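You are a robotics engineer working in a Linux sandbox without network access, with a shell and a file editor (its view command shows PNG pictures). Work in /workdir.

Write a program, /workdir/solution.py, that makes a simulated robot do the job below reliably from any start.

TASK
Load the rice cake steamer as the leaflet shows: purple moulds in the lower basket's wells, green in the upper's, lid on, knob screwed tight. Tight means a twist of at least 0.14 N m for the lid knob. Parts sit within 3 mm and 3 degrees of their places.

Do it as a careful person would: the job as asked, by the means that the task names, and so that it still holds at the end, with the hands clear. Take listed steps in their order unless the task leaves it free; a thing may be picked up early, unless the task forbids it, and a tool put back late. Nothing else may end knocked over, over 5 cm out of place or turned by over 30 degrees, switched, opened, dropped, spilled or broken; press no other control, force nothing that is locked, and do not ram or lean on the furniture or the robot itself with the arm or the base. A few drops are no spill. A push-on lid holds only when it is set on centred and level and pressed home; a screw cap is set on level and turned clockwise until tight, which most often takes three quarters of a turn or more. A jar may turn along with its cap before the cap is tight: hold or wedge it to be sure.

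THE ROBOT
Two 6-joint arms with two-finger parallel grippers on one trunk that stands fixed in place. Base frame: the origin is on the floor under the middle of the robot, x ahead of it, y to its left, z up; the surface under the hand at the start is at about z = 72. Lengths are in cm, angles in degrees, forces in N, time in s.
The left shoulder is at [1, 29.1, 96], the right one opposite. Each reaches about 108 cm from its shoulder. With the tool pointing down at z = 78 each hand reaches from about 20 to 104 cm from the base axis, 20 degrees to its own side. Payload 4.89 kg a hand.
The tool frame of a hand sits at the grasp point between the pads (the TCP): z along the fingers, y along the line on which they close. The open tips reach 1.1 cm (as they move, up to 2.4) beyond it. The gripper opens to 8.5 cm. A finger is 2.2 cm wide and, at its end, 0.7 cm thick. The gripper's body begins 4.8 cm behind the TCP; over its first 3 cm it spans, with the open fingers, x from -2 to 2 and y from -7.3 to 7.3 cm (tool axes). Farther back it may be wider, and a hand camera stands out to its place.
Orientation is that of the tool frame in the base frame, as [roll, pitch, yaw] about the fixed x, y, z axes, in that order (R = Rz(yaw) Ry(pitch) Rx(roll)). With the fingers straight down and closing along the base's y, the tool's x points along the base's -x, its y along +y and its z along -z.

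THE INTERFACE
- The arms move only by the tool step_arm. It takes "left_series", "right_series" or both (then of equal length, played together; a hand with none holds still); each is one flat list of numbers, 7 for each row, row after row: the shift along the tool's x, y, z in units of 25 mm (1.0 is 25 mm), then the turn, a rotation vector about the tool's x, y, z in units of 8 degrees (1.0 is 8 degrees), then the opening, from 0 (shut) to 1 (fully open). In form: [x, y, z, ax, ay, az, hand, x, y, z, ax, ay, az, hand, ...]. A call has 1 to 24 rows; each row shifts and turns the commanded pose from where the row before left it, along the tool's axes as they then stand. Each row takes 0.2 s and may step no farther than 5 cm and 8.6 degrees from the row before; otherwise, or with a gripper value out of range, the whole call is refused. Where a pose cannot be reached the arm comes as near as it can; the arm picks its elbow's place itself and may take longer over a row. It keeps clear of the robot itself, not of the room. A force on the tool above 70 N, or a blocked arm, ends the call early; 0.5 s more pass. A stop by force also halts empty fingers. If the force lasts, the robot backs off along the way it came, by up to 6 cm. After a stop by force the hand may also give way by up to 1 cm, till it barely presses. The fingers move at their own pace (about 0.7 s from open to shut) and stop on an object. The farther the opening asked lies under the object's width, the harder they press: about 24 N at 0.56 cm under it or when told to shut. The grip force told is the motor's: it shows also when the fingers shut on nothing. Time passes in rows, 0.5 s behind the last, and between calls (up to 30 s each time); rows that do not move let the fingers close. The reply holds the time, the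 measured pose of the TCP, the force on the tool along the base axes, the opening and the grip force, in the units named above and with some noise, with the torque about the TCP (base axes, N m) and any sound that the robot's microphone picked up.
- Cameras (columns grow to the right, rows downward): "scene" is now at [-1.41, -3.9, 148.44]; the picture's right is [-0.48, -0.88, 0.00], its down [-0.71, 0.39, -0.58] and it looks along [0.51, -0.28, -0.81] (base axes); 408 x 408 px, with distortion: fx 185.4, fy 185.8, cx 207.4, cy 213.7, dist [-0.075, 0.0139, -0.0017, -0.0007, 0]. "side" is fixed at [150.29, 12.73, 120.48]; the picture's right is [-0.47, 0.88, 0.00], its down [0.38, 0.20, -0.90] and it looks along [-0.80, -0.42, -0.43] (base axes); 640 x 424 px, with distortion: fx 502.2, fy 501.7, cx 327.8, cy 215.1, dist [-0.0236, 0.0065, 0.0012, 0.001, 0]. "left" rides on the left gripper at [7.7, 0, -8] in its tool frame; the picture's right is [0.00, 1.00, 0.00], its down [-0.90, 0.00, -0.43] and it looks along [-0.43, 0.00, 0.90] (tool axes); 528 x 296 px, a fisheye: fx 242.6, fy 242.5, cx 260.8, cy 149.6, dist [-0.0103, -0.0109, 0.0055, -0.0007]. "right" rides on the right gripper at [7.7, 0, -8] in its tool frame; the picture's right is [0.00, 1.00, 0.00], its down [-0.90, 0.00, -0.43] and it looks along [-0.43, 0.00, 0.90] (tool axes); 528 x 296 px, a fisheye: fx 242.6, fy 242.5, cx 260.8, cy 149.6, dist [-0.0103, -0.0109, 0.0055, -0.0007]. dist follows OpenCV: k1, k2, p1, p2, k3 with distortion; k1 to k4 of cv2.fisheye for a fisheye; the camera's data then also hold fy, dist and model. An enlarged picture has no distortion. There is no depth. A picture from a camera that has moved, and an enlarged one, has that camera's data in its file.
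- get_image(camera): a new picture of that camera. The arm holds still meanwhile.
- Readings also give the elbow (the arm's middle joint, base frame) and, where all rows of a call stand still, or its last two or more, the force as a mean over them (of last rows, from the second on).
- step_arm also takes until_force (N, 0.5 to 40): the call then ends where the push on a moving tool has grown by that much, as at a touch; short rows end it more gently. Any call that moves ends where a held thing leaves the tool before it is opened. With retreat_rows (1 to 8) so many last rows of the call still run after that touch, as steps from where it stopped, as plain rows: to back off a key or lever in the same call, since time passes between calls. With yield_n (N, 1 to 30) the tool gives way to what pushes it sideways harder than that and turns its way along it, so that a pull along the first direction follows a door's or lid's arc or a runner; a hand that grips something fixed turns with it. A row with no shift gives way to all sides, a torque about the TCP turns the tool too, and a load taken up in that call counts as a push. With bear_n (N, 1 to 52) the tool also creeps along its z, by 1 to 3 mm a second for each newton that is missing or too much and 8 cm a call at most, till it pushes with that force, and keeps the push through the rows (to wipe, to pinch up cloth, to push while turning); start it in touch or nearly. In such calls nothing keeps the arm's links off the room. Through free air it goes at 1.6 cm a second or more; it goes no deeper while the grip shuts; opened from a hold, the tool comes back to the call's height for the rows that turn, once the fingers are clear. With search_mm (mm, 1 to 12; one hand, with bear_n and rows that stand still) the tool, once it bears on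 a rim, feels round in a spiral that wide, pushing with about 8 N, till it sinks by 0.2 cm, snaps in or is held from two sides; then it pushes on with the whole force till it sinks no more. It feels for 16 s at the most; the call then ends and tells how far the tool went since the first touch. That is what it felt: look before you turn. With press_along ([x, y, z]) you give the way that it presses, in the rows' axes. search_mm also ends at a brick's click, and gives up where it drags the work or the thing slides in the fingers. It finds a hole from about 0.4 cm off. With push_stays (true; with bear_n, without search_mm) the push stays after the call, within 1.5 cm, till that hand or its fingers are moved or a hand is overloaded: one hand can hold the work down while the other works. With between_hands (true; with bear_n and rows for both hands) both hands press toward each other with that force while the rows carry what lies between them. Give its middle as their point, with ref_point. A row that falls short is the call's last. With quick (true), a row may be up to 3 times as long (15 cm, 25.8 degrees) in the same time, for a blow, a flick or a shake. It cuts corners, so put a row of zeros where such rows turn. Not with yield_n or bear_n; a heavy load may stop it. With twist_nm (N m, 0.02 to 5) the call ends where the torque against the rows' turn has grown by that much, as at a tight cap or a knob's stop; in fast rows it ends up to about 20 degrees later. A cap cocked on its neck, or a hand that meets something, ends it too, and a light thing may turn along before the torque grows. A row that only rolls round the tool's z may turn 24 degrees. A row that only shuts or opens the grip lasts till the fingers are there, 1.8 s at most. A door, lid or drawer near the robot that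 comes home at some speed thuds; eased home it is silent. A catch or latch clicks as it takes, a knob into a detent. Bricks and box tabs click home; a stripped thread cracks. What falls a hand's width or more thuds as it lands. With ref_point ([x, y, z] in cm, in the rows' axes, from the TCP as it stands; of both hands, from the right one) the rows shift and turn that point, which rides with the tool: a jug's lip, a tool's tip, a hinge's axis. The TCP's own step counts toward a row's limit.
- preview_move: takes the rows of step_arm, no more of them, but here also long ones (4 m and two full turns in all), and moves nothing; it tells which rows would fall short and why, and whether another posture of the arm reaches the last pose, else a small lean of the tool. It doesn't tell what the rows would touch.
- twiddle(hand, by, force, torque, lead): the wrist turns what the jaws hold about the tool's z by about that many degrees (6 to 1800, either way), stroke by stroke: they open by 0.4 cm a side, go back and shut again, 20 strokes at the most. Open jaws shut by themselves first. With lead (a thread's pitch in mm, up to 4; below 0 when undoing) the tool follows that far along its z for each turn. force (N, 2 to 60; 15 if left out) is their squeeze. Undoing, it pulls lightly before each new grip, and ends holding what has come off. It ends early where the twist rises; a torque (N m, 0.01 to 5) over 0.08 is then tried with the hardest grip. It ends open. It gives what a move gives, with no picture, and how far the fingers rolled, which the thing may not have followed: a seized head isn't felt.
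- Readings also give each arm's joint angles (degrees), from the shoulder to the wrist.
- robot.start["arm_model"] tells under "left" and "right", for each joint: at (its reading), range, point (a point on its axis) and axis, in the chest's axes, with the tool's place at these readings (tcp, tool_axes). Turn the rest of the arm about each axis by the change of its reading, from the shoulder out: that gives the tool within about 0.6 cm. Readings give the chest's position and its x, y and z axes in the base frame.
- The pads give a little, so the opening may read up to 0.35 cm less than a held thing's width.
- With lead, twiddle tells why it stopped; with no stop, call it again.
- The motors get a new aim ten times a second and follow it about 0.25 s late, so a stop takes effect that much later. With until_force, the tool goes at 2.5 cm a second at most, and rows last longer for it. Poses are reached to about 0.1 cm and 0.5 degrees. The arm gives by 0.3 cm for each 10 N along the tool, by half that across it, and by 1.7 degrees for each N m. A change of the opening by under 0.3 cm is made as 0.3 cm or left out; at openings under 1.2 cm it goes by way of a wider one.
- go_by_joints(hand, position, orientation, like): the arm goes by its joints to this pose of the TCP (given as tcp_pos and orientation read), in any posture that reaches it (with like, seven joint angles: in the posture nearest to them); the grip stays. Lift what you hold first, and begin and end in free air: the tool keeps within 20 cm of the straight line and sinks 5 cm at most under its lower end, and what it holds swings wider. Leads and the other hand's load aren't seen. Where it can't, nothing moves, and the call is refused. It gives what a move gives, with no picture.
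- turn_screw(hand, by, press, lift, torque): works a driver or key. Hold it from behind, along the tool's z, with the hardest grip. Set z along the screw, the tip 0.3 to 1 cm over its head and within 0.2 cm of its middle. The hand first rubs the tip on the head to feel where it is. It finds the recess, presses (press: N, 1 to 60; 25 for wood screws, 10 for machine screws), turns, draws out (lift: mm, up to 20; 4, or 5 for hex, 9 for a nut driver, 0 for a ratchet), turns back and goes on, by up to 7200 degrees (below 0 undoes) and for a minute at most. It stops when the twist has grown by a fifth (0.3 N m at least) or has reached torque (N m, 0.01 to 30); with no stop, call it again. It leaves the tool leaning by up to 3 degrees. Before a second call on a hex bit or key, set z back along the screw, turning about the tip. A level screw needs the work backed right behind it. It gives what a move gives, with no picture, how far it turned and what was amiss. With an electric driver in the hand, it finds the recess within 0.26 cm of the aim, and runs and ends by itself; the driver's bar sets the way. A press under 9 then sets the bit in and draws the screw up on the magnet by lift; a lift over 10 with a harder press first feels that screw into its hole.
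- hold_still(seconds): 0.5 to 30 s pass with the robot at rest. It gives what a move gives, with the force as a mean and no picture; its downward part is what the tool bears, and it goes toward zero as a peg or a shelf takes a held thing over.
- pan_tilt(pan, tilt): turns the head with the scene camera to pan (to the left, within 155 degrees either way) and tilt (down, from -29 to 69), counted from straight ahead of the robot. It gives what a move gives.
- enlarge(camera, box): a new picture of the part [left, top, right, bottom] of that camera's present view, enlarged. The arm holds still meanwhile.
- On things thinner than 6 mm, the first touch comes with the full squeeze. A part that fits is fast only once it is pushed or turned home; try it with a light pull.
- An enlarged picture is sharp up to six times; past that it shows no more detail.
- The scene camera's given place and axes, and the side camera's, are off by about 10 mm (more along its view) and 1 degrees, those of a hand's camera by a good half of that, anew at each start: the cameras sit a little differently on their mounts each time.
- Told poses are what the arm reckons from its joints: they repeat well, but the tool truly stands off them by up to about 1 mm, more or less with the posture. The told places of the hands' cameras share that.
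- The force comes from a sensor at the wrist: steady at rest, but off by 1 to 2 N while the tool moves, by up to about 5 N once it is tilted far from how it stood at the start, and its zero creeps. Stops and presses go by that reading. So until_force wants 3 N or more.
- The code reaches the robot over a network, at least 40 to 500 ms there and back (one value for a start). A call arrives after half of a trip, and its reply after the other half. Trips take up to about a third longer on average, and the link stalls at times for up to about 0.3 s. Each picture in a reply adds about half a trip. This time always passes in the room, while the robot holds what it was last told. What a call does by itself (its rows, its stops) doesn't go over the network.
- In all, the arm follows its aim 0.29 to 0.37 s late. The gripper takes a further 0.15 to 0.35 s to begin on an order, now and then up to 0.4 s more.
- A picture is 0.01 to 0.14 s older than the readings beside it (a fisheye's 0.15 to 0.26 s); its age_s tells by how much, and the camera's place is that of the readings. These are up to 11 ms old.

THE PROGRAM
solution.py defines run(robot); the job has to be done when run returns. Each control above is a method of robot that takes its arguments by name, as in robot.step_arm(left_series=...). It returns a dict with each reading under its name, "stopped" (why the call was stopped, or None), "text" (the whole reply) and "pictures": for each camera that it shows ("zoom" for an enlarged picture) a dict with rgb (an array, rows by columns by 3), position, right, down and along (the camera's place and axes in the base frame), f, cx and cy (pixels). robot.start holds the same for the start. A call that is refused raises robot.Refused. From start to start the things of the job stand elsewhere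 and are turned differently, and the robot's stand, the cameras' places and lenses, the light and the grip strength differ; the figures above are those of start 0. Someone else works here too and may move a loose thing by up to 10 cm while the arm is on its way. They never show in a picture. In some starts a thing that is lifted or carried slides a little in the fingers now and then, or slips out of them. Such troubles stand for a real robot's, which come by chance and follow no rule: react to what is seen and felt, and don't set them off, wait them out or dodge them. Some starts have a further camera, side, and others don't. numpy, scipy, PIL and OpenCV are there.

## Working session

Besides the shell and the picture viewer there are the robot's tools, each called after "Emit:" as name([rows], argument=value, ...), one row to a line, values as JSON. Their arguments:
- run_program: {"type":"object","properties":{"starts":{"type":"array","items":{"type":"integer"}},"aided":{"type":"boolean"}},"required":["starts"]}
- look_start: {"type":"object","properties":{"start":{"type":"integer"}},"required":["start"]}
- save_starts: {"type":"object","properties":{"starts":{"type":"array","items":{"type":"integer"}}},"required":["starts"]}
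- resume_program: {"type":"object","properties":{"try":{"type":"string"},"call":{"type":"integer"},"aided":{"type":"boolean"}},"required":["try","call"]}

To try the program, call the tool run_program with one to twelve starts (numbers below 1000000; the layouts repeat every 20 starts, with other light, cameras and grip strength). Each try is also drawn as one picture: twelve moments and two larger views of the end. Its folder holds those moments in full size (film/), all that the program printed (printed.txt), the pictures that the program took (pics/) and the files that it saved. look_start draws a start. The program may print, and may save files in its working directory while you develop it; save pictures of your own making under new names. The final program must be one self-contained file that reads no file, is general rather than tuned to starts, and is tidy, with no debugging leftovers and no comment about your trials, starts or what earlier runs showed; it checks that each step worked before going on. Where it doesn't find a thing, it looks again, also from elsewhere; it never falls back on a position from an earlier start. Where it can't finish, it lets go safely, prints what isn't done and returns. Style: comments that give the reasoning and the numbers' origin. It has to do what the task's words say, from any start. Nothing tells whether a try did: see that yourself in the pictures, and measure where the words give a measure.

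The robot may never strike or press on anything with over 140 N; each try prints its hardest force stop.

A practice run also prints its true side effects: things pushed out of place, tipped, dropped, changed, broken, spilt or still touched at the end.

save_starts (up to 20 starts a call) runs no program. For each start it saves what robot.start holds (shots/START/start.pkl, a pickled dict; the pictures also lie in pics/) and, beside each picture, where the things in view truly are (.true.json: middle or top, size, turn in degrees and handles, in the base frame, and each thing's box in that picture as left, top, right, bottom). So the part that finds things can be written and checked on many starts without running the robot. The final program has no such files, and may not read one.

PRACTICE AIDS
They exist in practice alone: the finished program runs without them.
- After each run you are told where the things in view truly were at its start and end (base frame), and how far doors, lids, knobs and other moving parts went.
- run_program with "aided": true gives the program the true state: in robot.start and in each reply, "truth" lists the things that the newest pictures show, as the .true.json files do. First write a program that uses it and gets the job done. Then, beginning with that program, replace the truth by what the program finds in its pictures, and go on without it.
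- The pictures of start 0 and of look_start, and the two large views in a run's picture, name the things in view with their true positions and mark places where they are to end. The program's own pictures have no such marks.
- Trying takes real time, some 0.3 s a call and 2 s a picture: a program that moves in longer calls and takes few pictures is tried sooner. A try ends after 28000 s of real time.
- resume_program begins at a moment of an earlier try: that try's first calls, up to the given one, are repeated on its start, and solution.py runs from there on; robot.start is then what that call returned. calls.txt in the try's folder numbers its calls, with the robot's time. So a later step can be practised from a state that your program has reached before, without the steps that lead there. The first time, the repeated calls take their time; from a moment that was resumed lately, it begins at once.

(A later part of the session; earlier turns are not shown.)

```bash
cd /workdir; cat src/f_job.py; cat src/z_debug.py
```

```text
# ---------------------------------------------------------------------------------------------
# The leaflet's steps

TRIES = 8
SIDE = 55.0             # round the stack from its far side; from 45 on a leaning lid is in reach
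STROKE = 280.0          # of the 350 degrees that the last joint can turn
TIGHT = 0.21            # N m: half as much again as the 0.14 asked for
KNOB_SINKS = 1.05       # from the stud's top to where the knob's foot meets the dome


class Job(Handler):
    def __init__(self, robot):
        super().__init__(robot)
        self.steps = [('the lower basket', self.add_cover, 'basket'),
                      ('the purple moulds', self.fill, 'purple'),
                      ('the upper basket', self.add_cover, 'basket'),
                      ('the green moulds', self.fill, 'green'),
                      ('the lid', self.add_cover, 'lid'),
                      ('the knob', self.add_knob)]

    def persist(self, step, *arguments):
        """Try a step till it works; after trouble, the hand is cleared first."""
        for attempt in range(1, TRIES + 1):
            try:
                if attempt > 1:
                    self.clear_hand()
                return step(*arguments)
            except Trouble as trouble:
                if attempt == TRIES:
                    raise Failure(trouble) from trouble
                print(f'Trying again: {trouble}.')

    def fetch_lid(self):
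        """Bring the lid nearer if the forearm could not get down to it over the full stack."""
        room, lid = self.room, self.find('lid')
        room.stack.append(Part('basket', self.cover_seat().raised(1.0)))
        grip = self.choose_grip(lid)
        room.stack.pop()
        if grip is None:
            self.pick(lid)
            # Within 97 cm of the arm's base the lid needs so little lean that the wrist stays high.
            self.set_down(lid.pose.p, reach=(45, 97))

    def swing_in(self, hover):
        """Bring a lid from beyond the stack round to its side. If it fell off the far side of the
        rim, it would lean there with its stud out of the arm's reach."""
        middle = (self.arm.aim * self.held.pose).p - self.top().pose.p
        angle = wrap(bearing(middle) - bearing(self.top().pose.p - ARM_BASE))
        if abs(angle) < SIDE and span(middle) > 2 * PAN_RADIUS:
            aside = hover.raised(2 * PAN_RADIUS + 1, heading(bearing(middle) - angle + SIDE))
            if self.room.room_for(aside, self.hand(), self.room.solids()) > 1.0:
                self.travel(aside)

    def place_cover(self, kind):
        part = self.find_upright(kind)
        located = self.room.stands(part)    # else it has fallen onto the stack, and hides it
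        if located:
            if self.dropped and self.room.stack[-1].kind in COLOURS:    # it may have hit a mould
                self.fill(self.room.stack[-1].kind)
            views = [self.locate_stack()]
            while len(self.top().sightings) < 3:    # the pot's axis is the mark for all the rest
                views.append(self.locate_stack(views))
        self.pick(part, self.cover_seat() if kind == 'basket' else None)
        for _ in range(3):      # it may slide in the fingers, or the stack may be moved meanwhile
            if kind == 'basket' and not located:    # the camera cannot see past the lid
                self.locate_stack()
            seat = self.spin_for(self.cover_seat(), 4.0) if kind == 'lid' else self.cover_seat()
            hover = (seat * self.held.pose.inverse()).raised(NESTING + 2.5)
            if kind == 'lid':
                self.swing_in(hover)
            self.travel(hover)
            if self.measure_held() and self.seats(seat, NESTING):
                break
            self.check(self.back_off(3.0))
            located = False
        else:
            raise Trouble(f'the {part} does not sit')
        self.check(self.arm.straight(self.centred(self.arm.aim)))
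        self.let_go(6.0)
        self.check_cover(Part(kind, self.centred(seat)))

    def check_cover(self, cover):
        """Look at a basket or the lid that has been set down; if in doubt, from a second side."""
        self.lost.append(cover)         # until it has been seen in its place
        views = []
        for _ in range(2):
            views.append(self.look_at(cover.pose(HEIGHT[cover.kind] * UP), 20, earlier=views))
            pose = self.refit(views[-1], cover)
            if pose and agree(pose, cover.pose, 0.4):       # the seat's play, and two looks' error
                self.room.stack.append(self.lost.pop())
                cover.pose = pose
                return self.sight_top(pose)
        raise Trouble(f'the {cover} is not in its place')

    def add_cover(self, kind):
        """Set a basket or the lid on the stack."""
        if kind == 'basket' and self.top().kind == 'basket':
            self.persist(self.fetch_lid)
        self.persist(self.place_cover, kind)

    def place_mould(self, colour, well):
        self.pick(self.find_upright(colour))
        basket, failed = self.top(), []
        for _ in range(4):
            seat = self.spin_for(Pose(basket.pose(well)), 6.0, failed)
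            self.travel((seat * self.held.pose.inverse()).raised(HEIGHT['basket'] + 1.5))
            pose = self.refit(self.look(), basket)
            if pose is None or span(pose.p - basket.pose.p) > 1.0:
                self.locate_stack()
                continue
            self.sight_top(pose)
            seat = self.centred(Pose(basket.pose(well), seat.R), 0.1)
            if self.measure_held() and self.seats(seat, WELL_DEPTH):
                self.room.stack.append(Part(colour, seat))
                return self.let_go(7.0)
            failed.append(seat)
            self.check(self.back_off(5.0))
        raise Trouble(f'the {self.held} does not sit')

    def check_wells(self, colour):
        """Look into the basket from two sides. Moulds that do not sit are to be taken out again."""
        basket, views = self.top(), []
        self.locate_stack()
        for _ in range(2):
            view = self.look_at(basket.middle, 21, 20, views, 7.5)
            pose = self.refit(view, basket)
            if pose is None:
                raise Trouble('the basket was not seen')
            # Seen against the basket, the moulds are free of the arm's own error.
            view.camera = basket.pose * pose.inverse() * view.camera
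            views.append(view)
        for mould in [part for part in self.room.stack if part.kind == colour]:
            pose, support = fit_edges(views, colour, mould.pose, LOOSE)
            _note('well', pose.p - mould.pose.p, round(pose.tilt, 1), round(support, 2))
            if support < 0.4 or pose.tilt > 6 or np.linalg.norm(pose.p - mould.pose.p) > 0.45:
                print(f'A {mould} does not sit in its well.')
                self.room.stack.remove(mould)
                self.lost.append(mould)

    def empty_wells(self, colour):
        moulds = [part for part in self.room.stack if part.kind == colour]
        return [well for well in WELLS
                if all(span(mould.pose.p - self.top().pose(well)) > 2 for mould in moulds)]

    def fill(self, colour):
        for _ in range(3):
            for well in self.empty_wells(colour):
                self.persist(self.place_mould, colour, well)
            self.persist(self.check_wells, colour)
            if not self.empty_wells(colour):
                self.dropped = False
                return
        raise Failure(f'not every {name(colour)} sits in its well')

    def stud(self):
        """The tip of the lid's stud."""
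        return self.top().pose(HEIGHT['lid'] * UP)

    def wound_back(self):
        """The hand's axes from which a stroke uses the middle of the last joint's range."""
        # The wrist hangs beside the arm's plane, which puts that middle 12 degrees to the right.
        return hand_axes(bearing(self.stud() - ARM_BASE) - 12 + STROKE / 2)

    def start_knob(self):
        """Set the knob on the stud and give it its first stroke."""
        arm, knob = self.arm, self.find_upright('knob')
        self.locate_stack()
        self.pick(knob)
        stud = self.stud()
        seat = upright(stud, bearing(self.wound_back()[:, 1]) - bearing(self.held.pose.R[1]))
        self.travel((seat * self.held.pose.inverse()).raised(1.5))
        if not self.measure_held():
            raise Trouble('the knob was not seen in the hand')
        # It lands on the stud's tip or, with the tip in its bore, on the thread 0.7 cm lower. The
        # thread catches at the lightest touch, so it goes on till it would be 1 cm into the dome.
        if self.lower(seat * self.held.pose.inverse(), 0.3, KNOB_SINKS + 1.0) is None:
            raise Trouble('the stud was not felt under the knob')
        # From here on the knob must not be lifted: the lid would follow.
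        self.held = None
        self.room.stack.append(Part('knob', Pose(stud - KNOB_SINKS * UP)))
        # The hand may lean, so it goes round the stud and presses straight down.
        on_stud = Pose(stud).inverse() * arm.aim
        poses = [upright(stud, -angle) * on_stud for angle in np.arange(8, STROKE + 1, 8)]
        down = [float(value) for value in -UP @ arm.aim.R]
        arm.play(poses, bear_n=8, twist_nm=0.1, press_along=down)
        arm.ease_off(JAWS['knob'].open)
        self.check(self.back_off(4.0))

    def screw_down(self):
        """Turn the knob till it is tight; gives the twist. Pressing keeps the lid from turning."""
        arm, jaws = self.arm, JAWS['knob']
        # The pads are on its head. Stroke by stroke they draw the lid onto the hand's axis.
        head = self.top().mean_pose((HEIGHT['lid'] + 2.5) * UP)
        grip = self.centred(Pose(head, self.wound_back()))
        arm.opening = jaws.open
        self.travel(grip.raised(4.0))
        blocked = arm.feel(grip, 0.5, 6.0) is not None
        arm.move([arm.aim])
        for _ in range(9):      # four turns take it home, that is five strokes
            zero = arm.read('torque')[2]
            if blocked or abs(arm.grip(0.0) - jaws.held) > 0.3:
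                self.lost.append(self.room.stack.pop())
                raise Trouble('the knob has not stayed on the stud')
            if arm.roll(STROKE, 14, bear_n=8, twist_nm=0.1):
                break
            arm.ease_off(jaws.release)
            self.check(arm.move(between(arm.aim, grip, 1.0, long_way=True)))
        # The last degrees go in small steps, with the twist read at rest.
        for _ in range(8):
            arm.play([arm.aim * upright((0, 0, 0), 4)] * 3, bear_n=10)
            twist = abs(arm.read('torque')[2] - zero)
            if twist > TIGHT:
                return twist
        raise Trouble('the knob does not get tight')

    def fit_knob(self):
        if self.room.stack[-1].kind == 'knob':      # an earlier try has got it onto the stud
            self.locate_stack()
        else:
            self.start_knob()
        twist = self.screw_down()
        self.arm.ease_off(JAWS['knob'].open)
        self.check(self.back_off(8.0))
        self.locate_stack()
        knob = self.room.stack[-1]
        view = self.look_at(knob.middle, 16, 45, size=3.0)
        pose, support = fit_edges([view], 'knob', knob.pose, DOWNWARD)
        _note('knobfit', pose.p - knob.pose.p, support)
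        if support < 0.4 or pose.p[2] - knob.pose.p[2] > 0.4:
            raise Trouble('the knob is not down on the lid')
        print(f'The knob is tight at {twist:.2f} N m.')

    def add_knob(self):
        self.persist(self.fit_knob)

    def do(self):
        self.persist(self.park_left_arm)
        self.persist(self.survey)
        while self.steps:
            _, step, *arguments = self.steps[0]
            step(*arguments)
            self.steps.pop(0)

    def withdraw(self):
        """Put down or let go of whatever is held, and leave the hand high above the table."""
        try:
            self.clear_hand()
        except Trouble:
            if self.held:       # no free spot: lower it till it rests on what is under it
                self.arm.feel(self.arm.aim.raised(self.room.table - self.arm.aim.p[2]), 0.3)
                self.let_go(8.0)
        self.back_off(max(SURVEY_HEIGHT - self.arm.aim.p[2], 0))


def run(robot):
    job = Job(robot)
    try:
        job.do()
        print('The steamer is loaded and closed.')
    except (Failure, robot.Refused) as failure:
        print(f'Stopped: {failure}. Not done: {", ".join(step[0] for step in job.steps)}.')
    job.withdraw()


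# ==== development only ====
import pickle, traceback, sys, os
np.set_printoptions(precision=2, suppress=True, linewidth=170)
DROP = {}   #DROP
if DROP: TRIES = 10
_KIND = {'steamer pot': 'pot', 'steamer basket': 'basket', 'steamer lid': 'lid', 'lid knob': 'knob', 'purple cake mould': 'purple', 'green cake mould': 'green'}
_MOVES = []
_LOG, _NOTES, _S = [], [], {'truth': None, 'n': 0, 't': 0, 'drops': 0}
def _note(*a): _NOTES.append(f"[{_S['n']} t{_S['t']:.0f}] " + ' '.join(str(x) for x in a))
class _Spy:
    def __init__(s, robot): s._r = robot; s.start = robot.start; s.Refused = robot.Refused
    def __getattr__(s, name):
        f = getattr(s._r, name)
        def g(**k):
            r = f(**k); _S['n'] += 1; _S['t'] = r.get('t', _S['t'])
            if name == 'enlarge': _S['truth'] = r.get('truth'); _S['pic'] = r['pictures']['zoom']
            if name == 'step_arm': _MOVES.append(f"[{_S['n']} t{_S['t']:.1f}] {len(k.get('right_series', ())) // 7} {({a: b for a, b in k.items() if 'series' not in a})} dz {2.5 * sum(k.get('right_series', [0] * 7)[2::7]):.2f} {r['right_tcp_pos']} F {r['right_force']} T {r['right_torque']} w {r['right_gripper_width']} | " + ' / '.join(l for l in r['text'].split('\n') if not l.startswith(('left_', 'right_', 't:', 'chest', 'head', 'truth')))[:300])
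            extra = [l for l in r['text'].split('\n') if ('sound' in l.lower() or 'hear' in l.lower())]
            if r.get('stopped') and 'as much as was asked' not in r['stopped'] or extra: _note('STOP', (r.get('stopped') or '')[:80], extra, r.get('right_tcp_pos'), r.get('right_gripper_width'))
            return r
        return g
def _err(kind, pose):
    T = [t for t in _S['truth'] or [] if _KIND.get(t['name']) == kind]
    if not T: return ''
    c = pose(HEIGHT[kind] / 2 * UP); t = min(T, key=lambda t: np.linalg.norm(t['centre'] - c))
    return f"err {c - t['centre']} tilt {pose.tilt:.1f}/{t['tilt']}" + (f" yaw {wrap(pose.yaw - t['yaw']):.1f}" if kind in PANS else '')
def _wrap(name, after):
    f = getattr(Job, name)
    def g(self, *a, **k):
        r = f(self, *a, **k); after(self, r, *a); return r
    setattr(Job, name, g)
def _look(self, v, *a):
    st = [f.name for f in traceback.extract_stack() if f.name not in ('g', '_look', 'look_at')]
    _LOG.append(dict(n=_S['n'], pic={k: x for k, x in _S['pic'].items() if k != 'rgb'}, p=v.tool.p, R=v.tool.R, w=self.arm.width, truth=_S['truth'], tag='/'.join(st[-2:]),
        mount=(self.mount.p, self.mount.R), table=self.room.table, held=self.held and (self.held.kind, self.held.pose.p, self.held.pose.R), leaflet=self.room.leaflet and (self.room.leaflet.p, self.room.leaflet.R), ground=self.room.ground,
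        parts=[(q.kind, q.pose.p, q.pose.R, q in self.room.stack) for q in self.room.loose + self.room.stack]))
_wrap('look', _look)
_wrap('refit', lambda s, r, v, p, *a: (p.kind in LARGE or not r) and _note('refit', p.kind, r and _err(p.kind, r)))
_wrap('measure_held', lambda s, r: _note('held', s.held.kind, r, s.held.pose.p, round(180 - s.held.pose.tilt, 1), _err(s.held.kind, s.arm.pose * s.held.pose)))
_wrap('pick', lambda s, r, p, *a: _note('picked', p.kind, p.pose.p, _err(p.kind, p.pose), s.held.pose.p, round(180 - s.held.pose.tilt, 1), s.arm.width))
_wrap('lower', lambda s, r, tool, *a: _note('lowered', r and round(r, 2), s.arm.pose.p - tool.p, s.arm.read('force')))
_wrap('track_down', lambda s, r, l: _note('tracked', l.kind, l.middle, '->', [(p.middle, _err(p.kind, p.pose)) for p in s.room.loose[-1:] if p.kind == l.kind], len(s.room.loose)))
_wrap('screw_down', lambda s, r: _note('screwed', r, s.arm.pose.p - s.stud(), s.arm.read('torque')))
_wrap('survey', lambda s, r: _note('survey', s.mount.p, turn_vector(s.mount.R), round(s.room.table, 2), ''.join(sorted(p.kind[0] for p in s.room.loose)), s.room.leaflet.p))
_travel = Job.travel
def _dropping_travel(self, goal):
    rng = _S['rng']
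    st = [f.name for f in traceback.extract_stack()]
    key = self.held and self.held.kind
    if self.held and 'set_down' not in st and not self.lost and _S.get(key, 0) < DROP.get(key, 0) and ('swing_in' not in st or rng.random() < 0.3):
        _S[key] = _S.get(key, 0) + 1
        way = self.room.route(self.arm.aim, goal, self.hand(), self.held.pose); k = rng.integers(max(len(way) - DROP.get('late', 99), 1), len(way) + 1); arm = self.arm
        tip = rng.choice(DROP.get('tip', [0])) if self.held.kind not in LARGE else 0
        arm.play(way[:max(k - 2, 0)]) if k > 2 else None
        if tip:
            arm.play(way[max(k - 2, 0):k]); g = arm.aim * Pose(R=turn([0, tip, 0])); g = g.raised(2.0)
            if self.room.room_for(g, self.hand(), self.room.solids()) > 1: arm.straight(g)
            arm.grip(self.held_width + 1.5)
        else:
            arm.opening = self.held_width + 2.0; arm.play(way[max(k - 2, 0):k + 1])
        arm.move([arm.aim] * 3); _note('DROPPED', self.held.kind, k, len(way), tip, (arm.pose * self.held.pose).p); self.back_off(5); arm.grip(0); self.check()
    return _travel(self, goal)
Job.travel = _dropping_travel
def _after_pick(s, r, p, *a):
    if DROP and p.kind == 'basket' and a and a[0] is not None and _S['rng'].random() < 0.5:
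        e = _S['rng'].uniform(1, 8) * heading(_S['rng'].uniform(0, 360)); _note('MISPLACED', e); s.sight_top(s.top().pose.raised(1, e))
_wrap('pick', _after_pick)
_print = print
def print(*a): _note('PRINT', *a); _print(*a) if not DROP or not str(a[0]).startswith('Trying') else None
_run = run
def run(robot):
    _S['rng'] = np.random.default_rng(int(abs(sum(robot.start['right_tcp_pos']) * 100)) + DROP.get('seed', 0))
    try: _run(_Spy(robot))
    except Exception: _note(traceback.format_exc()); _print(traceback.format_exc()[-600:])
    finally:
        pickle.dump(_LOG, open('log.pkl', 'wb')); open('notes.txt', 'w').write('\n'.join(_NOTES) + '\n'); open('moves.txt', 'w').write('\n'.join(_MOVES) + '\n')
```

View /workdir/runs/045_start415/film.png

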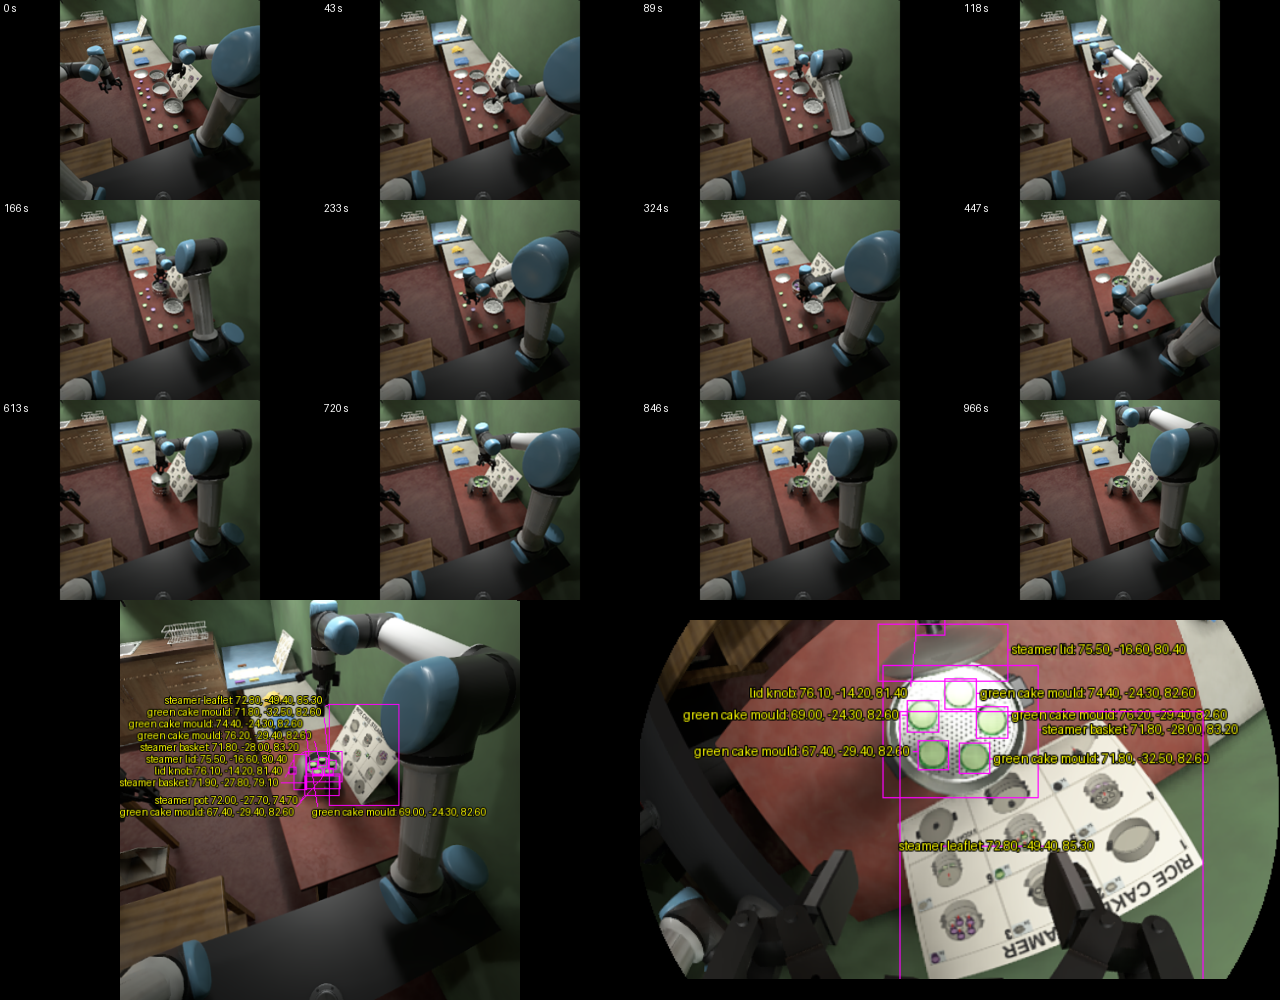

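```bash
cd /workdir; cat src/e_handler.py
```

```text
# ---------------------------------------------------------------------------------------------
# Taking and setting down

# opening before the grip, opening asked for the grip, width when held, opening to let go
Jaws = namedtuple('Jaws', 'open shut held release')
MOULD_JAWS = Jaws(5.0, 3.2, 3.8, 4.6)       # 0.6 cm under its width is a firm grip, about 24 N
JAWS = {'basket': Jaws(2.6, 0.0, 0.4, 2.0), 'lid': Jaws(2.0, 0.0, 0.58, 2.0),
        'knob': Jaws(4.6, 0.0, 3.23, 4.4), 'purple': MOULD_JAWS, 'green': MOULD_JAWS}
MOST_LEAN = 55      # beyond that the gripper's body meets the table before the fingers do


def grips(part, floor):
    """Ways to hold a part, as (cost, tool pose in the part's frame)."""
    if part.kind == 'basket':
        # Pinch the wall, clear of the handles, with the camera on either side. The pads' middles
        # go 1.45 cm under the rim. Leaning along the wall, the hand reaches a far basket.
        for lean, angle, side in product(range(0, -41, -8), range(0, 360, 10), (90, -90)):
            if 35 < angle % 180 < 145:
                place = (PAN_RADIUS - PAN_WALL / 2) * heading(angle)
                place[2] = HEIGHT['basket'] - 1.45
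                axes = hand_axes(angle + side, lean)
                yield -lean / 4, Pose(place - 0.95 * axes[:, 2], axes)
    elif part.kind == 'lid':
        # Only the stud can be gripped: the fingers' lowest corner goes down to 2 mm over its root.
        # The lid may lie beyond the reach of a plumb hand.
        for lean, yaw in product(range(0, -MOST_LEAN, -4), range(0, 360, 10)):
            axes = hand_axes(yaw, lean)
            corner = axes @ (1.1 * np.sign(lean), 0, FINGERTIP)
            yield -lean / 6, Pose((DOME_TOP + 0.2) * UP - corner, axes)
    else:
        # Pads 1.25 cm down a mould's side hold its rim well and clear the wells' rings. On the
        # knob they cover the head and stay above the shank. A lean gets the hand round the stack,
        # close to the arm's base, and at a part that has fallen over. If that lies hard against
        # something, it may have to be taken by its ends.
        widest, depth = (2.0, 1.65) if part.kind == 'knob' else (2.8, 1.15)
        axis, points = part.pose.R[:, 2], part.points
        for lean, yaw in product(range(-54, MOST_LEAN, 6), range(0, 360, 10)):
            axes = hand_axes(yaw, lean)
            _, across, along = axes.T
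            tool = Pose(part.pose(widest * UP) - depth * along, axes)
            extent = (points - tool.p) @ across
            tool = tool.raised((extent.min() + extent.max()) / 2, across)
            tips = tool(box_corners((-1.1, 1.1), (0,), (FINGERTIP,)))
            lift = max(floor + 0.25 - tips[:, 2].min(), 0)
            cost = angle_between(along, -axis) / 6 + 12 * lift + 25 * min(abs(across @ axis), 0.4)
            yield cost, part.pose.inverse() * tool.raised(lift)


def approach(part):
    """From where a part is approached: the direction, and the distance of the last look.

    From there the camera sees it past the fingers and nearly plumb.
    """
    return 5.0 if part.kind == 'lid' else 8.0, part.pose.R[:, 2] if part.kind in LARGE else UP


class Handler(Scout):
    """Picks parts up and sets them down."""

    def choose_grip(self, part, seat=None):
        """The grip with most room and least lean, or None. With a seat, it has to suit that too."""
        room, top = self.room, self.top()
        hand, solids = hand_balls(JAWS[part.kind].open), room.solids(skip=[part])
        inside = span(part.middle - top.pose.p) < PAN_RADIUS
        floor = top.pose.p[2] + FLOOR + WELL_DEPTH if inside else room.table
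        best, best_score = None, -np.inf
        for cost, grip in sorted(grips(part, floor), key=lambda choice: choice[0]):
            if 1.5 - cost < best_score:
                break
            tool = part.pose * grip
            height, way = approach(part)
            tools = [tool.raised(share * height, way) for share in (0, 0.4, 1)]
            if seat:
                tools += [seat * grip, (seat * grip).raised(4.0)]
            gap = min(room.room_for(pose, hand, solids) for pose in tools)
            score = min(gap, 1.5) - cost - 0.3 * self.turning_cost(tool)
            score -= sum(1 for axes in part.tried if axes[:, 0] @ tool.R[:, 0] > 0.8)
            if gap > 0.2 and score > best_score:
                best, best_score = grip, score
        return best

    def give_up_on(self, part, reason):
        """The part is not as it was thought to be: it has to be looked for anew."""
        self.room.loose.remove(part)
        self.lost.append(part)
        raise Trouble(reason)

    def close_in(self, part, seat):
        """Hover over a part and measure it from there. Gives a grip that has room."""
        room = self.room
        self.arm.opening = JAWS[part.kind].open
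        for _ in range(3):
            grip = self.choose_grip(part, seat)
            if grip is None:
                self.give_up_on(part, f'there is no room to grip the {part}')
            hover = (part.pose * grip).raised(*approach(part))
            self.travel(hover)
            if not room.stands(part):
                return grip     # it has fallen, and has only just been measured
            view = self.look(part.pose(hull(part.kind) * (1 if part.kind in LARGE else (3, 3, 1))))
            pose = self.refit(view, part)
            if pose is None:
                self.give_up_on(part, f'the {part} is not where it was')
            part.pose, part.weight = pose, 9.0
            self.update_room(view)
            change = hover.inverse() * (pose * grip).raised(*approach(part))
            if (np.linalg.norm(change.p) < 2.0 and np.linalg.norm(turn_vector(change.R)) < 10
                    and room.room_for(pose * grip, self.hand(), room.solids(skip=[part])) > 0.1):
                return grip
        raise Trouble(f'things keep moving round the {part}')

    def pick(self, part, seat=None):
        arm, jaws = self.arm, JAWS[part.kind]
        grip = self.close_in(part, seat)
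        tool, (height, way) = part.pose * grip, approach(part)
        part.tried.append(tool.R)
        self.check(arm.straight(tool.raised(height - 3.0, way)))
        if part.kind == 'lid' and part.pose.tilt < 30:      # a steeper one would skid
            # The stud is short: find the dome by touch, then give the pads 2 mm to close over it.
            touch = arm.feel(tool.raised(-1.2, way), 0.2)
            if touch is None or touch > 1.8:
                self.give_up_on(part, 'the lid was not felt where it was seen')
            arm.play([arm.aim.raised(0.2, way)] * 2)
        else:
            touch = arm.feel(tool, 0.5, 6.0)
            if touch is not None and touch > 0.3:
                self.give_up_on(part, f'the fingers met something above the {part}')
            self.check(arm.move([arm.aim]))
        # A fallen part may be caught off its widest place.
        fallen = part.kind not in LARGE and part.askew
        if abs(arm.grip(0.0 if fallen else jaws.shut) - jaws.held) > (1.2 if fallen else 0.25):
            self.give_up_on(part, f'the fingers missed the {part}')
        self.room.loose.remove(part)
        # Closing fingers draw a round part into their middle.
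        in_hand = arm.pose.inverse() * part.pose
        in_hand.p[1] = grip.inverse().p[1]
        self.held, self.held_width = Part(part.kind, in_hand), arm.width
        # A large part that has fallen against the stack would lift it by a handle.
        away = (part.middle - self.top().pose.p) * (1, 1, 0)
        if part.kind in LARGE and PAN_RADIUS < span(away) < PAN_RADIUS + HANDLE_END + 1:
            aside = arm.aim.raised(0.7).raised(2.5, away / span(away))
            if posture(aside):
                self.check(arm.straight(aside, 1.0))
        self.check(self.back_off(4.5, 1.5))

    def measure_held(self):
        """Correct the held part's pose in the hand, where it may have slid."""
        held = self.held
        view = self.look(self.arm.pose(held.points))
        guess = view.tool * held.pose
        if held.kind == 'basket':
            pose, holes, _ = fit_holes(view, guess, LOOSE)
            seen = len(holes) >= 30
        else:
            # Between the pads it can slide along them and swing about the line where they hold
            # it. One camera tells these apart poorly on a small part, so for those a plain slide
            # downward is believed unless the freer fit is clearly better.
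            x, y, z = view.tool.R.T
            lever = np.cross(y, guess.p - guess(HEIGHT[held.kind] * UP)) * np.radians(1)
            freedom = np.array([np.r_[0.3 * x, 0, 0, 0], np.r_[0.05 * y, 0, 0, 0],
                                np.r_[0.3 * z, 0, 0, 0], 2.0 * np.r_[lever, y]])
            pose, support = fit_edges([view], held.kind, guess, freedom, 0.6)
            if held.kind not in LARGE:
                slid = fit_edges([view], held.kind, guess, DOWNWARD, 0.6)
                if slid[1] > 0.7 * support:
                    pose, support = slid
            seen = support > 0.4
        if seen:
            held.pose = view.tool.inverse() * pose
        return seen

    def back_off(self, height, step=2.0):
        """Straight up, as far as the arm reaches."""
        arm = self.arm
        rise = next((dz for dz in np.arange(height, 0, -0.5) if posture(arm.aim.raised(dz))), 0.0)
        return arm.straight(arm.aim.raised(rise), step)

    def let_go(self, clear):
        """Open the fingers and lift them clear."""
        kind, self.held = self.held.kind, None
        self.arm.grip(JAWS[kind].release)
        self.back_off(clear)

    def spin_for(self, seat, hover, failed=()):
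        """The seat of a round part, turned for the hand's room and unlike the seats that failed."""
        hand, solids = hand_balls(JAWS[self.held.kind].release), self.room.solids()
        grip = self.held.pose.inverse()

        def score(pose):
            tool = pose * grip
            gap = min(self.room.room_for(tool.raised(dz), hand, solids) for dz in (0, hover))
            again = sum(abs(wrap(pose.yaw - other.yaw)) < 45 for other in failed)
            return min(gap, 1.0) - 0.2 * self.turning_cost(tool) - 9 * (gap < 0) - 0.5 * again

        return max((upright(seat.p, yaw) for yaw in range(0, 360, 10)), key=score)

    def lower(self, tool, gap, beyond=0.6):
        """Lower the held part to a tool pose, gently over the last `gap` and a little beyond.

        Gives how far above that pose it was felt to land; None if it never did.
        """
        arm = self.arm
        self.check(arm.straight(tool.raised(arm.aim.p[2] - tool.p[2])))
        touch = None
        if arm.aim.p[2] > tool.p[2] + gap + 1.0:
            touch = arm.feel(tool.raised(gap + 0.7), 0.5, 6.0)
        if touch is None:
            touch = arm.feel(tool.raised(-beyond))
        self.check()
        return None if touch is None else arm.pose.p[2] - tool.p[2]

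    def seats(self, seat, gap):
        """Lower the held part into a seat that it enters `gap` above home. True if it sits."""
        height = self.lower(seat * self.held.pose.inverse(), gap)
        # On a rim or a well's ring it would stop 0.5 cm higher or more.
        return height is not None and height < 0.3

    def resting_poses(self, spots):
        """Tool poses that bring the held part onto these spots, as upright as the hand can."""
        held, room = self.held, self.room
        hand, loaded, solids = hand_balls(JAWS[held.kind].release), self.hand(), room.solids()
        axis = held.pose.R[:, 2]
        wanted = np.degrees(np.arctan2(-axis[0], -axis[2]))
        leans = dict.fromkeys(np.clip(wanted, -most, most) for most in (MOST_LEAN, 45, 35, 20))

        def resting(axes, spot):
            points = held.points @ axes.T
            tool = Pose(spot - np.r_[(axes @ held.middle)[:2], points[:, 2].min()], axes)
            # Fingers that reach past a tipped part come down first; it then drops a little.
            tips = tool(box_corners((-1.2, 1.2), (0,), (FINGERTIP,)))
            return tool.raised(max(room.table + 0.3 - tips[:, 2].min(), 0))

        for lean, spot in product(leans, spots):
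            tools = [resting(hand_axes(yaw, lean), spot) for yaw in range(0, 360, 20)]
            for tool in sorted(tools, key=self.turning_cost):
                if all(room.room_for(tool.raised(dz), shape, solids) > 0.3
                       for dz, shape in ((0, hand), (4, hand), (0.6, loaded))):
                    yield tool
                    break

    def set_down(self, near, reach=(45, 85)):
        """Put the held part on a free spot of the table, at a distance from the arm's base."""
        held, room = self.held, self.room
        wanted = 2.0 if held.kind in LARGE else 4.5     # a small part needs room for the fingers
        if held.kind == 'basket':       # it barely fits beside the stack, which may have shifted
            self.locate_stack()

        def cost(spot, margin):
            beyond = not reach[0] < span(spot - ARM_BASE) < reach[1]
            return span(spot - near) + 100 * (beyond + max(wanted - margin, 0))

        places = sorted(room.free_spots(RADIUS[held.kind]), key=lambda place: cost(*place))
        tools = self.resting_poses([spot for spot, _ in places[:240:8]])
        for _ in range(3):
            hover = self.travel_to_any(tool.raised(4.0) for tool in tools)
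            if hover is None:
                break
            height = self.lower(hover.raised(-4.0), 1.0)
            if height is None or height < 1.5:          # more than any slide in the fingers
                self.lost.append(Part(held.kind, self.arm.pose * held.pose))
                return self.let_go(6.0)
            self.check(self.back_off(4.0))
        raise Trouble(f'there is no place to set the {held} down')

    def find_upright(self, kind):
        """A part that is ready to be picked up. One that has fallen is first stood on the table,
        unless it is a basket or the lid that lies nearly level."""
        for _ in range(4):
            part = self.find(kind)
            if self.room.stands(part) or (kind in LARGE and part.pose.tilt < 5):
                return part
            self.pick(part)
            self.set_down(part.middle)
        raise Trouble(f'the {name(kind)} could not be stood up')

    def clear_hand(self):
        """After trouble: put down what is held, or open the fingers, and lift the hand."""
        if self.held:
            self.check(self.back_off(5.0))
            self.set_down(self.arm.aim.p)
        else:
            self.arm.grip(max(self.arm.width + 1.2, 2.0))
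            self.back_off(8.0)
```

```bash
cd /workdir; sed -n 255,345p runs/045_start415/calls.txt | tr '\n' ';'; ls runs/045_start415/pics | grep png | tail -100 | tr '\n' ' '; cat runs/045_start415/pics/$(ls runs/045_start415/pics | grep json | tail -1)
```

```text
255 524.1 s step_arm;256 527.8 s step_arm;257 529.1 s step_arm;258 530.6 s step_arm;259 532.3 s step_arm;260 535.2 s step_arm;261 537.6 s step_arm;262 537.9 s enlarge;263 539.4 s step_arm;264 541.1 s step_arm;265 544.4 s step_arm;266 545.8 s step_arm;267 547.3 s step_arm;268 549.0 s step_arm;269 550.8 s step_arm;270 551.1 s enlarge;271 552.7 s step_arm;272 553.0 s enlarge;273 557.2 s step_arm;274 557.5 s enlarge;275 559.3 s step_arm;276 562.4 s step_arm;277 563.7 s step_arm;278 565.9 s step_arm;279 567.6 s step_arm;280 574.4 s step_arm;281 578.4 s step_arm;282 579.9 s step_arm;283 581.8 s step_arm;284 583.4 s step_arm;285 583.7 s enlarge;286 588.2 s step_arm;287 588.5 s enlarge;288 591.2 s step_arm;289 591.5 s enlarge;290 595.5 s step_arm;291 595.8 s enlarge;292 599.1 s step_arm;293 599.4 s enlarge;294 604.2 s step_arm;295 605.8 s step_arm;296 608.7 s step_arm;297 610.0 s step_arm;298 611.7 s step_arm;299 613.5 s step_arm;300 617.3 s step_arm;301 618.6 s step_arm;302 620.5 s step_arm;303 623.0 s step_arm;304 623.3 s enlarge;305 625.4 s step_arm;306 625.8 s enlarge;307 629.6 s step_arm;308 630.0 s enlarge;309 633.3 s step_arm;310 633.6 s enlarge;311 638.4 s step_arm;312 638.7 s enlarge;313 643.5 s step_arm;314 643.8 s enlarge;315 646.9 s step_arm;316 647.2 s enlarge;317 651.1 s step_arm;318 651.4 s enlarge;319 655.3 s step_arm;320 655.6 s enlarge;321 659.5 s step_arm;322 659.8 s enlarge;323 661.4 s step_arm;324 661.7 s enlarge;325 665.9 s step_arm;326 666.2 s enlarge;327 668.4 s step_arm;328 668.6 s enlarge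;329 672.6 s step_arm;330 672.9 s enlarge;331 676.8 s step_arm;332 677.1 s enlarge;333 683.5 s step_arm;334 687.4 s step_arm;335 687.7 s enlarge;336 693.7 s step_arm;337 694.0 s enlarge;338 696.5 s step_arm;339 696.8 s enlarge;340 698.7 s step_arm;341 699.0 s enlarge;342 702.9 s step_arm;343 703.2 s enlarge;344 706.5 s step_arm;345 706.8 s enlarge;195_zoom.png 204_zoom.png 206_zoom.png 214_zoom.png 215_zoom.png 223_zoom.png 230_zoom.png 231_zoom.png 239_zoom.png 247_zoom.png 248_zoom.png 256_zoom.png 263_zoom.png 264_zoom.png 272_zoom.png 279_zoom.png 280_zoom.png 288_zoom.png 290_zoom.png 292_zoom.png 294_zoom.png 296_zoom.png 305_zoom.png 313_zoom.png 316_zoom.png 318_zoom.png 330_zoom.png 332_zoom.png 334_zoom.png 336_zoom.png 338_zoom.png 350_zoom.png 352_zoom.png 354_zoom.png 356_zoom.png 358_zoom.png 360_zoom.png 363_zoom.png 365_zoom.png 367_zoom.png 369_zoom.png 371_zoom.png 373_zoom.png 375_zoom.png 377_zoom.png 379_zoom.png 383_zoom.png 385_zoom.png 387_zoom.png 389_zoom.png 391_zoom.png 393_zoom.png 396_zoom.png 399_zoom.png 401_zoom.png 403_zoom.png 405_zoom.png 407_zoom.png 409_zoom.png 412_zoom.png 414_zoom.png 416_zoom.png 419_zoom.png 421_zoom.png 423_zoom.png 425_zoom.png 427_zoom.png 429_zoom.png 431_zoom.png 433_zoom.png 435_zoom.png 437_zoom.png 439_zoom.png 443_zoom.png 445_zoom.png 449_zoom.png 451_zoom.png 454_zoom.png 456_zoom.png 458_zoom.png 463_zoom.png 465_zoom.png 467_zoom.png 470_zoom.png 472_zoom.png 476_zoom.png 478_zoom.png 481_zoom.png 484_zoom.png 486_zoom.png 490_zoom.png 492_zoom.png 494_zoom.png 497_zoom.png 499_zoom.png 503_zoom.png 506_zoom.png 509_zoom.png 511_zoom.png 513_zoom.png {"position": [75.28, -21.89, 111.62], "right": [0.8648, -0.5021, -0.0022], "down": [-0.452, -0.7806, 0.4317], "along": [-0.2185, -0.3723, -0.9021], "f":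 311.5, "cx": 263.3, "cy": 267.8, "age_s": 0.204}
```

```bash
cd /workdir; cat > dev/sheet.py <<'E'
import sys, cv2, numpy as np
run, ns = sys.argv[1], sys.argv[2:]
ims = []
for n in ns:
    im = cv2.imread(f'runs/{run}/pics/{int(n):03d}_zoom.png'); im = cv2.resize(im, (400, 400), interpolation=cv2.INTER_AREA)
    cv2.putText(im, n, (5, 22), 0, 0.8, (0, 255, 255), 2); ims.append(im)
while len(ims) % 4: ims.append(ims[0] * 0)
cv2.imwrite('m.png', np.vstack([np.hstack(ims[i:i + 4]) for i in range(0, len(ims), 4)]))
E
python3 dev/sheet.py 045_start415 313 316 318 330 332 334 336 338 350 352 354 356; grep -c enlarge runs/045_start415/calls.txt; ls runs/045_start415/pics/*zoom.png | wc -l; ls runs/045_start415/film
```

```text
143
143
00_0s.png
01_43s.png
02_89s.png
03_118s.png
04_166s.png
05_233s.png
06_324s.png
07_447s.png
08_613s.png
09_720s.png
10_846s.png
11_966s.png
```

View /workdir/m.png

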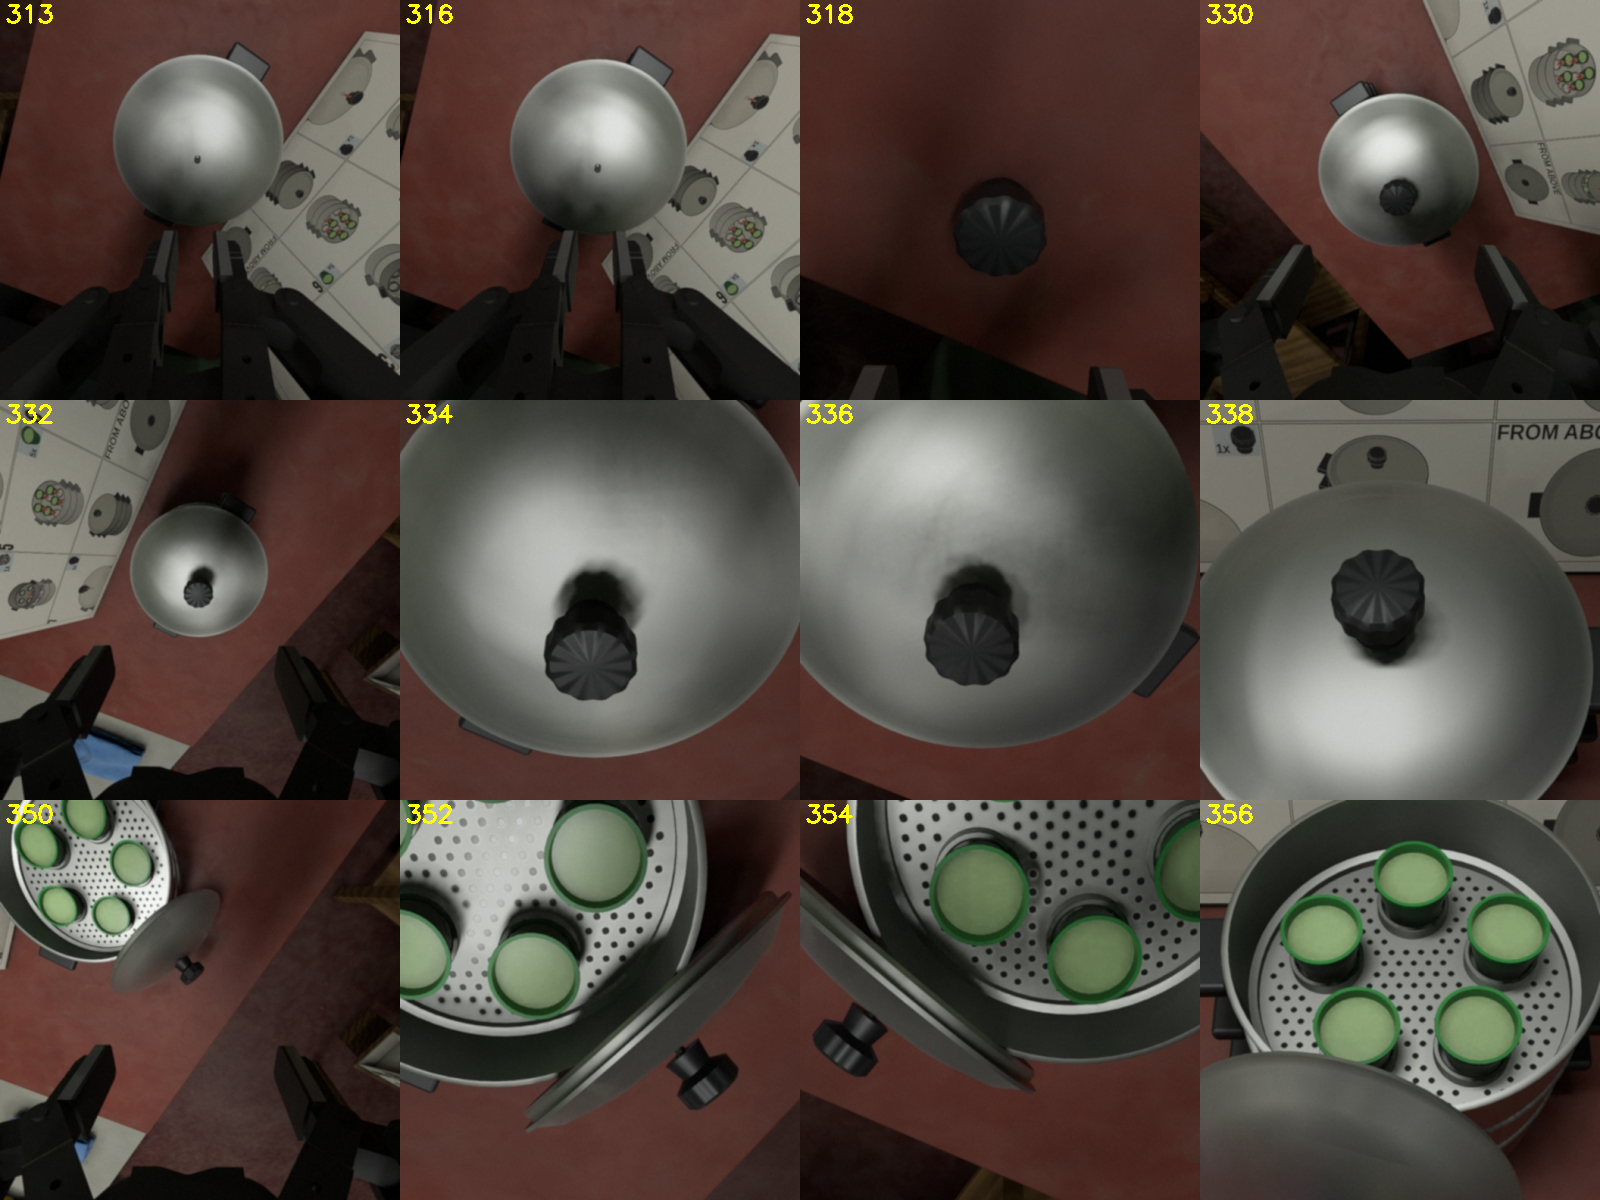

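```bash
cd /workdir; cp -r src dev/src_v2; cat dev/build.sh; dev/build.sh; wc -l solution.py; cat dev/t17.py; cat dev/ed.py
```

```text
#!/bin/bash
# build.sh [final]
cd /workdir/src
if [ "$1" = final ]; then cat [a-y]_*.py | grep -v '^ *_note(' > ../solution.py; else cat [a-z]_*.py > ../solution.py; fi
python3 -c "import ast;ast.parse(open('/workdir/solution.py').read())" && wc -l ../solution.py
2145 ../solution.py
2145 solution.py
from off import *
import _all
_all._note=lambda *a:None
class R: start=pickle.load(open(f'../shots/1/start.pkl','rb'))
def state(run,n):
    l=[l for l in load(run) if l['n']<=n][-1];J=Job(R);room=J.room;room.leaflet=Pose(*l['leaflet']);room.ground=l['ground'];room.table=l['table']
    for k,p,Rm,st in l['parts']: (room.stack if st else room.loose).append(Part(k,Pose(p,Rm)))
    J.arm.aim=Pose(l['p'],l['R']);return J
def leaning_lid(J,az,tilt):
    c=J.top().pose.p;out=heading(az);R_=turn(tilt*heading(az+90));up=R_@(-out)
    rimz=J.top().pose.p[2]+4.8;foot=np.r_[c[:2],72]+out*(8.5+(rimz-72)/np.tan(np.radians(tilt)))
    return Part('lid',Pose(foot+8.3*up,R_))
if __name__=='__main__':
    J=state('022_start8',475)
    for tilt in (58,66,74):
      res=[]
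      for az in range(-30,211,20):
        lid=leaning_lid(J,az,tilt);J.room.loose.append(lid);g=J.choose_grip(lid);J.room.loose.pop()
        res.append((az,g and (round(180-(lid.pose*g).tilt),round(180-g.tilt))))
      print(tilt,res)
    lid=leaning_lid(J,12,73);hand=hand_balls(2.0);S=J.room.solids();print(lid.middle)
    for cost,g,*_ in grips(lid,72):
        t=lid.pose*g
        if 180-t.tilt<30: print(round(cost,1),t.p,t.R[:,2],posture(t) is not None,round(J.room.room_for(t,hand,S),2),round(J.room.room_for(t.raised(*approach(lid)),hand,S),2))
def sub(f,a,b):
    s=open(f).read(); assert s.count(a)==1,(f,a[:50],s.count(a)); open(f,'w').write(s.replace(a,b))
def between(f,a,b,new):
    s=open(f).read(); i=s.index(a); j=s.index(b,i); open(f,'w').write(s[:i]+new+s[j:])
A,B,C,D,E_,F,Z=['/workdir/src/'+n+'.py' for n in 'a_base b_vision c_arm d_scout e_handler f_job z_debug'.split()]
```

Emit:
run_program(starts=[414], aided=true)

```text
start 414: the program ran to its end; ended at 316 s after 38 calls; force stops 0; side effects: none; picture: runs/046_start414/film.png
truly, at the start (base frame, cm): steamer pot middle [69.8, -34.0, 74.7], turned 180.0 degrees; steamer basket middle [95.2, -35.9, 74.4], turned 142.0 degrees; purple cake mould middle [64.6, -19.4, 73.4], turned 34.0 degrees; purple cake mould middle [77.5, -18.3, 73.4], turned 75.0 degrees; purple cake mould middle [44.7, -20.0, 73.4], turned 69.0 degrees; purple cake mould middle [55.2, -35.3, 73.4], turned 133.0 degrees; purple cake mould middle [90.3, -18.0, 73.4], turned 173.0 degrees; steamer basket middle [33.3, -40.7, 74.4], turned -70.0 degrees; green cake mould middle [51.4, -20.6, 73.4], turned -34.0 degrees; green cake mould middle [63.0, -12.8, 73.4], turned 161.0 degrees; green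 cake mould middle [36.2, -22.5, 73.4], turned -75.0 degrees; green cake mould middle [29.4, -21.4, 73.4], turned 102.0 degrees; green cake mould middle [36.8, -13.9, 73.4], turned -119.0 degrees; steamer lid middle [107.0, -19.1, 73.9], turned -179.0 degrees; lid knob middle [29.1, -15.6, 73.4], turned -95.0 degrees; steamer leaflet middle [72.0, -53.8, 85.3], turned -180.0 degrees
truly, at the end (base frame, cm): steamer pot middle [69.8, -34.0, 74.7], turned 180.0 degrees; steamer basket middle [95.2, -35.9, 74.4], turned 142.0 degrees; purple cake mould middle [64.6, -19.4, 73.4], turned 34.0 degrees; purple cake mould middle [77.5, -18.3, 73.4], turned 75.0 degrees; purple cake mould middle [44.7, -20.0, 73.4], turned 69.0 degrees; purple cake mould middle [55.2, -35.3, 73.4], turned 133.0 degrees; purple cake mould middle [90.3, -18.0, 73.4], turned 173.0 degrees; steamer basket middle [33.3, -40.7, 74.4], turned -70.0 degrees; green cake mould middle [51.4, -20.6, 73.4], turned -34.0 degrees; green cake mould middle [63.0, -12.8, 73.4], turned 161.0 degrees; green cake mould middle [36.2, -22.5, 73.4], turned -75.0 degrees; green cake mould middle [29.4, -21.4, 73.4], turned 102.0 degrees; green cake mould middle [36.8, -13.9, 73.4], turned -119.0 degrees; steamer lid middle [107.0, -19.1, 73.9], turned -179.0 degrees; lid knob middle [29.1, -15.6, 73.4], turned -95.0 degrees
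Trying again: there is no place to look from.
Trying again: there is no place to look from.
Trying again: there is no place to look from.
Trying again: there is no place to look from.
Trying again: there is no place to look from.
Trying again: there is no place to look from.
Trying again: there is no place to look from.
Stopped: there is no place to look from. Not done: the lower basket, the purple moulds, the upper basket, the green moulds, the lid, the knob.
```

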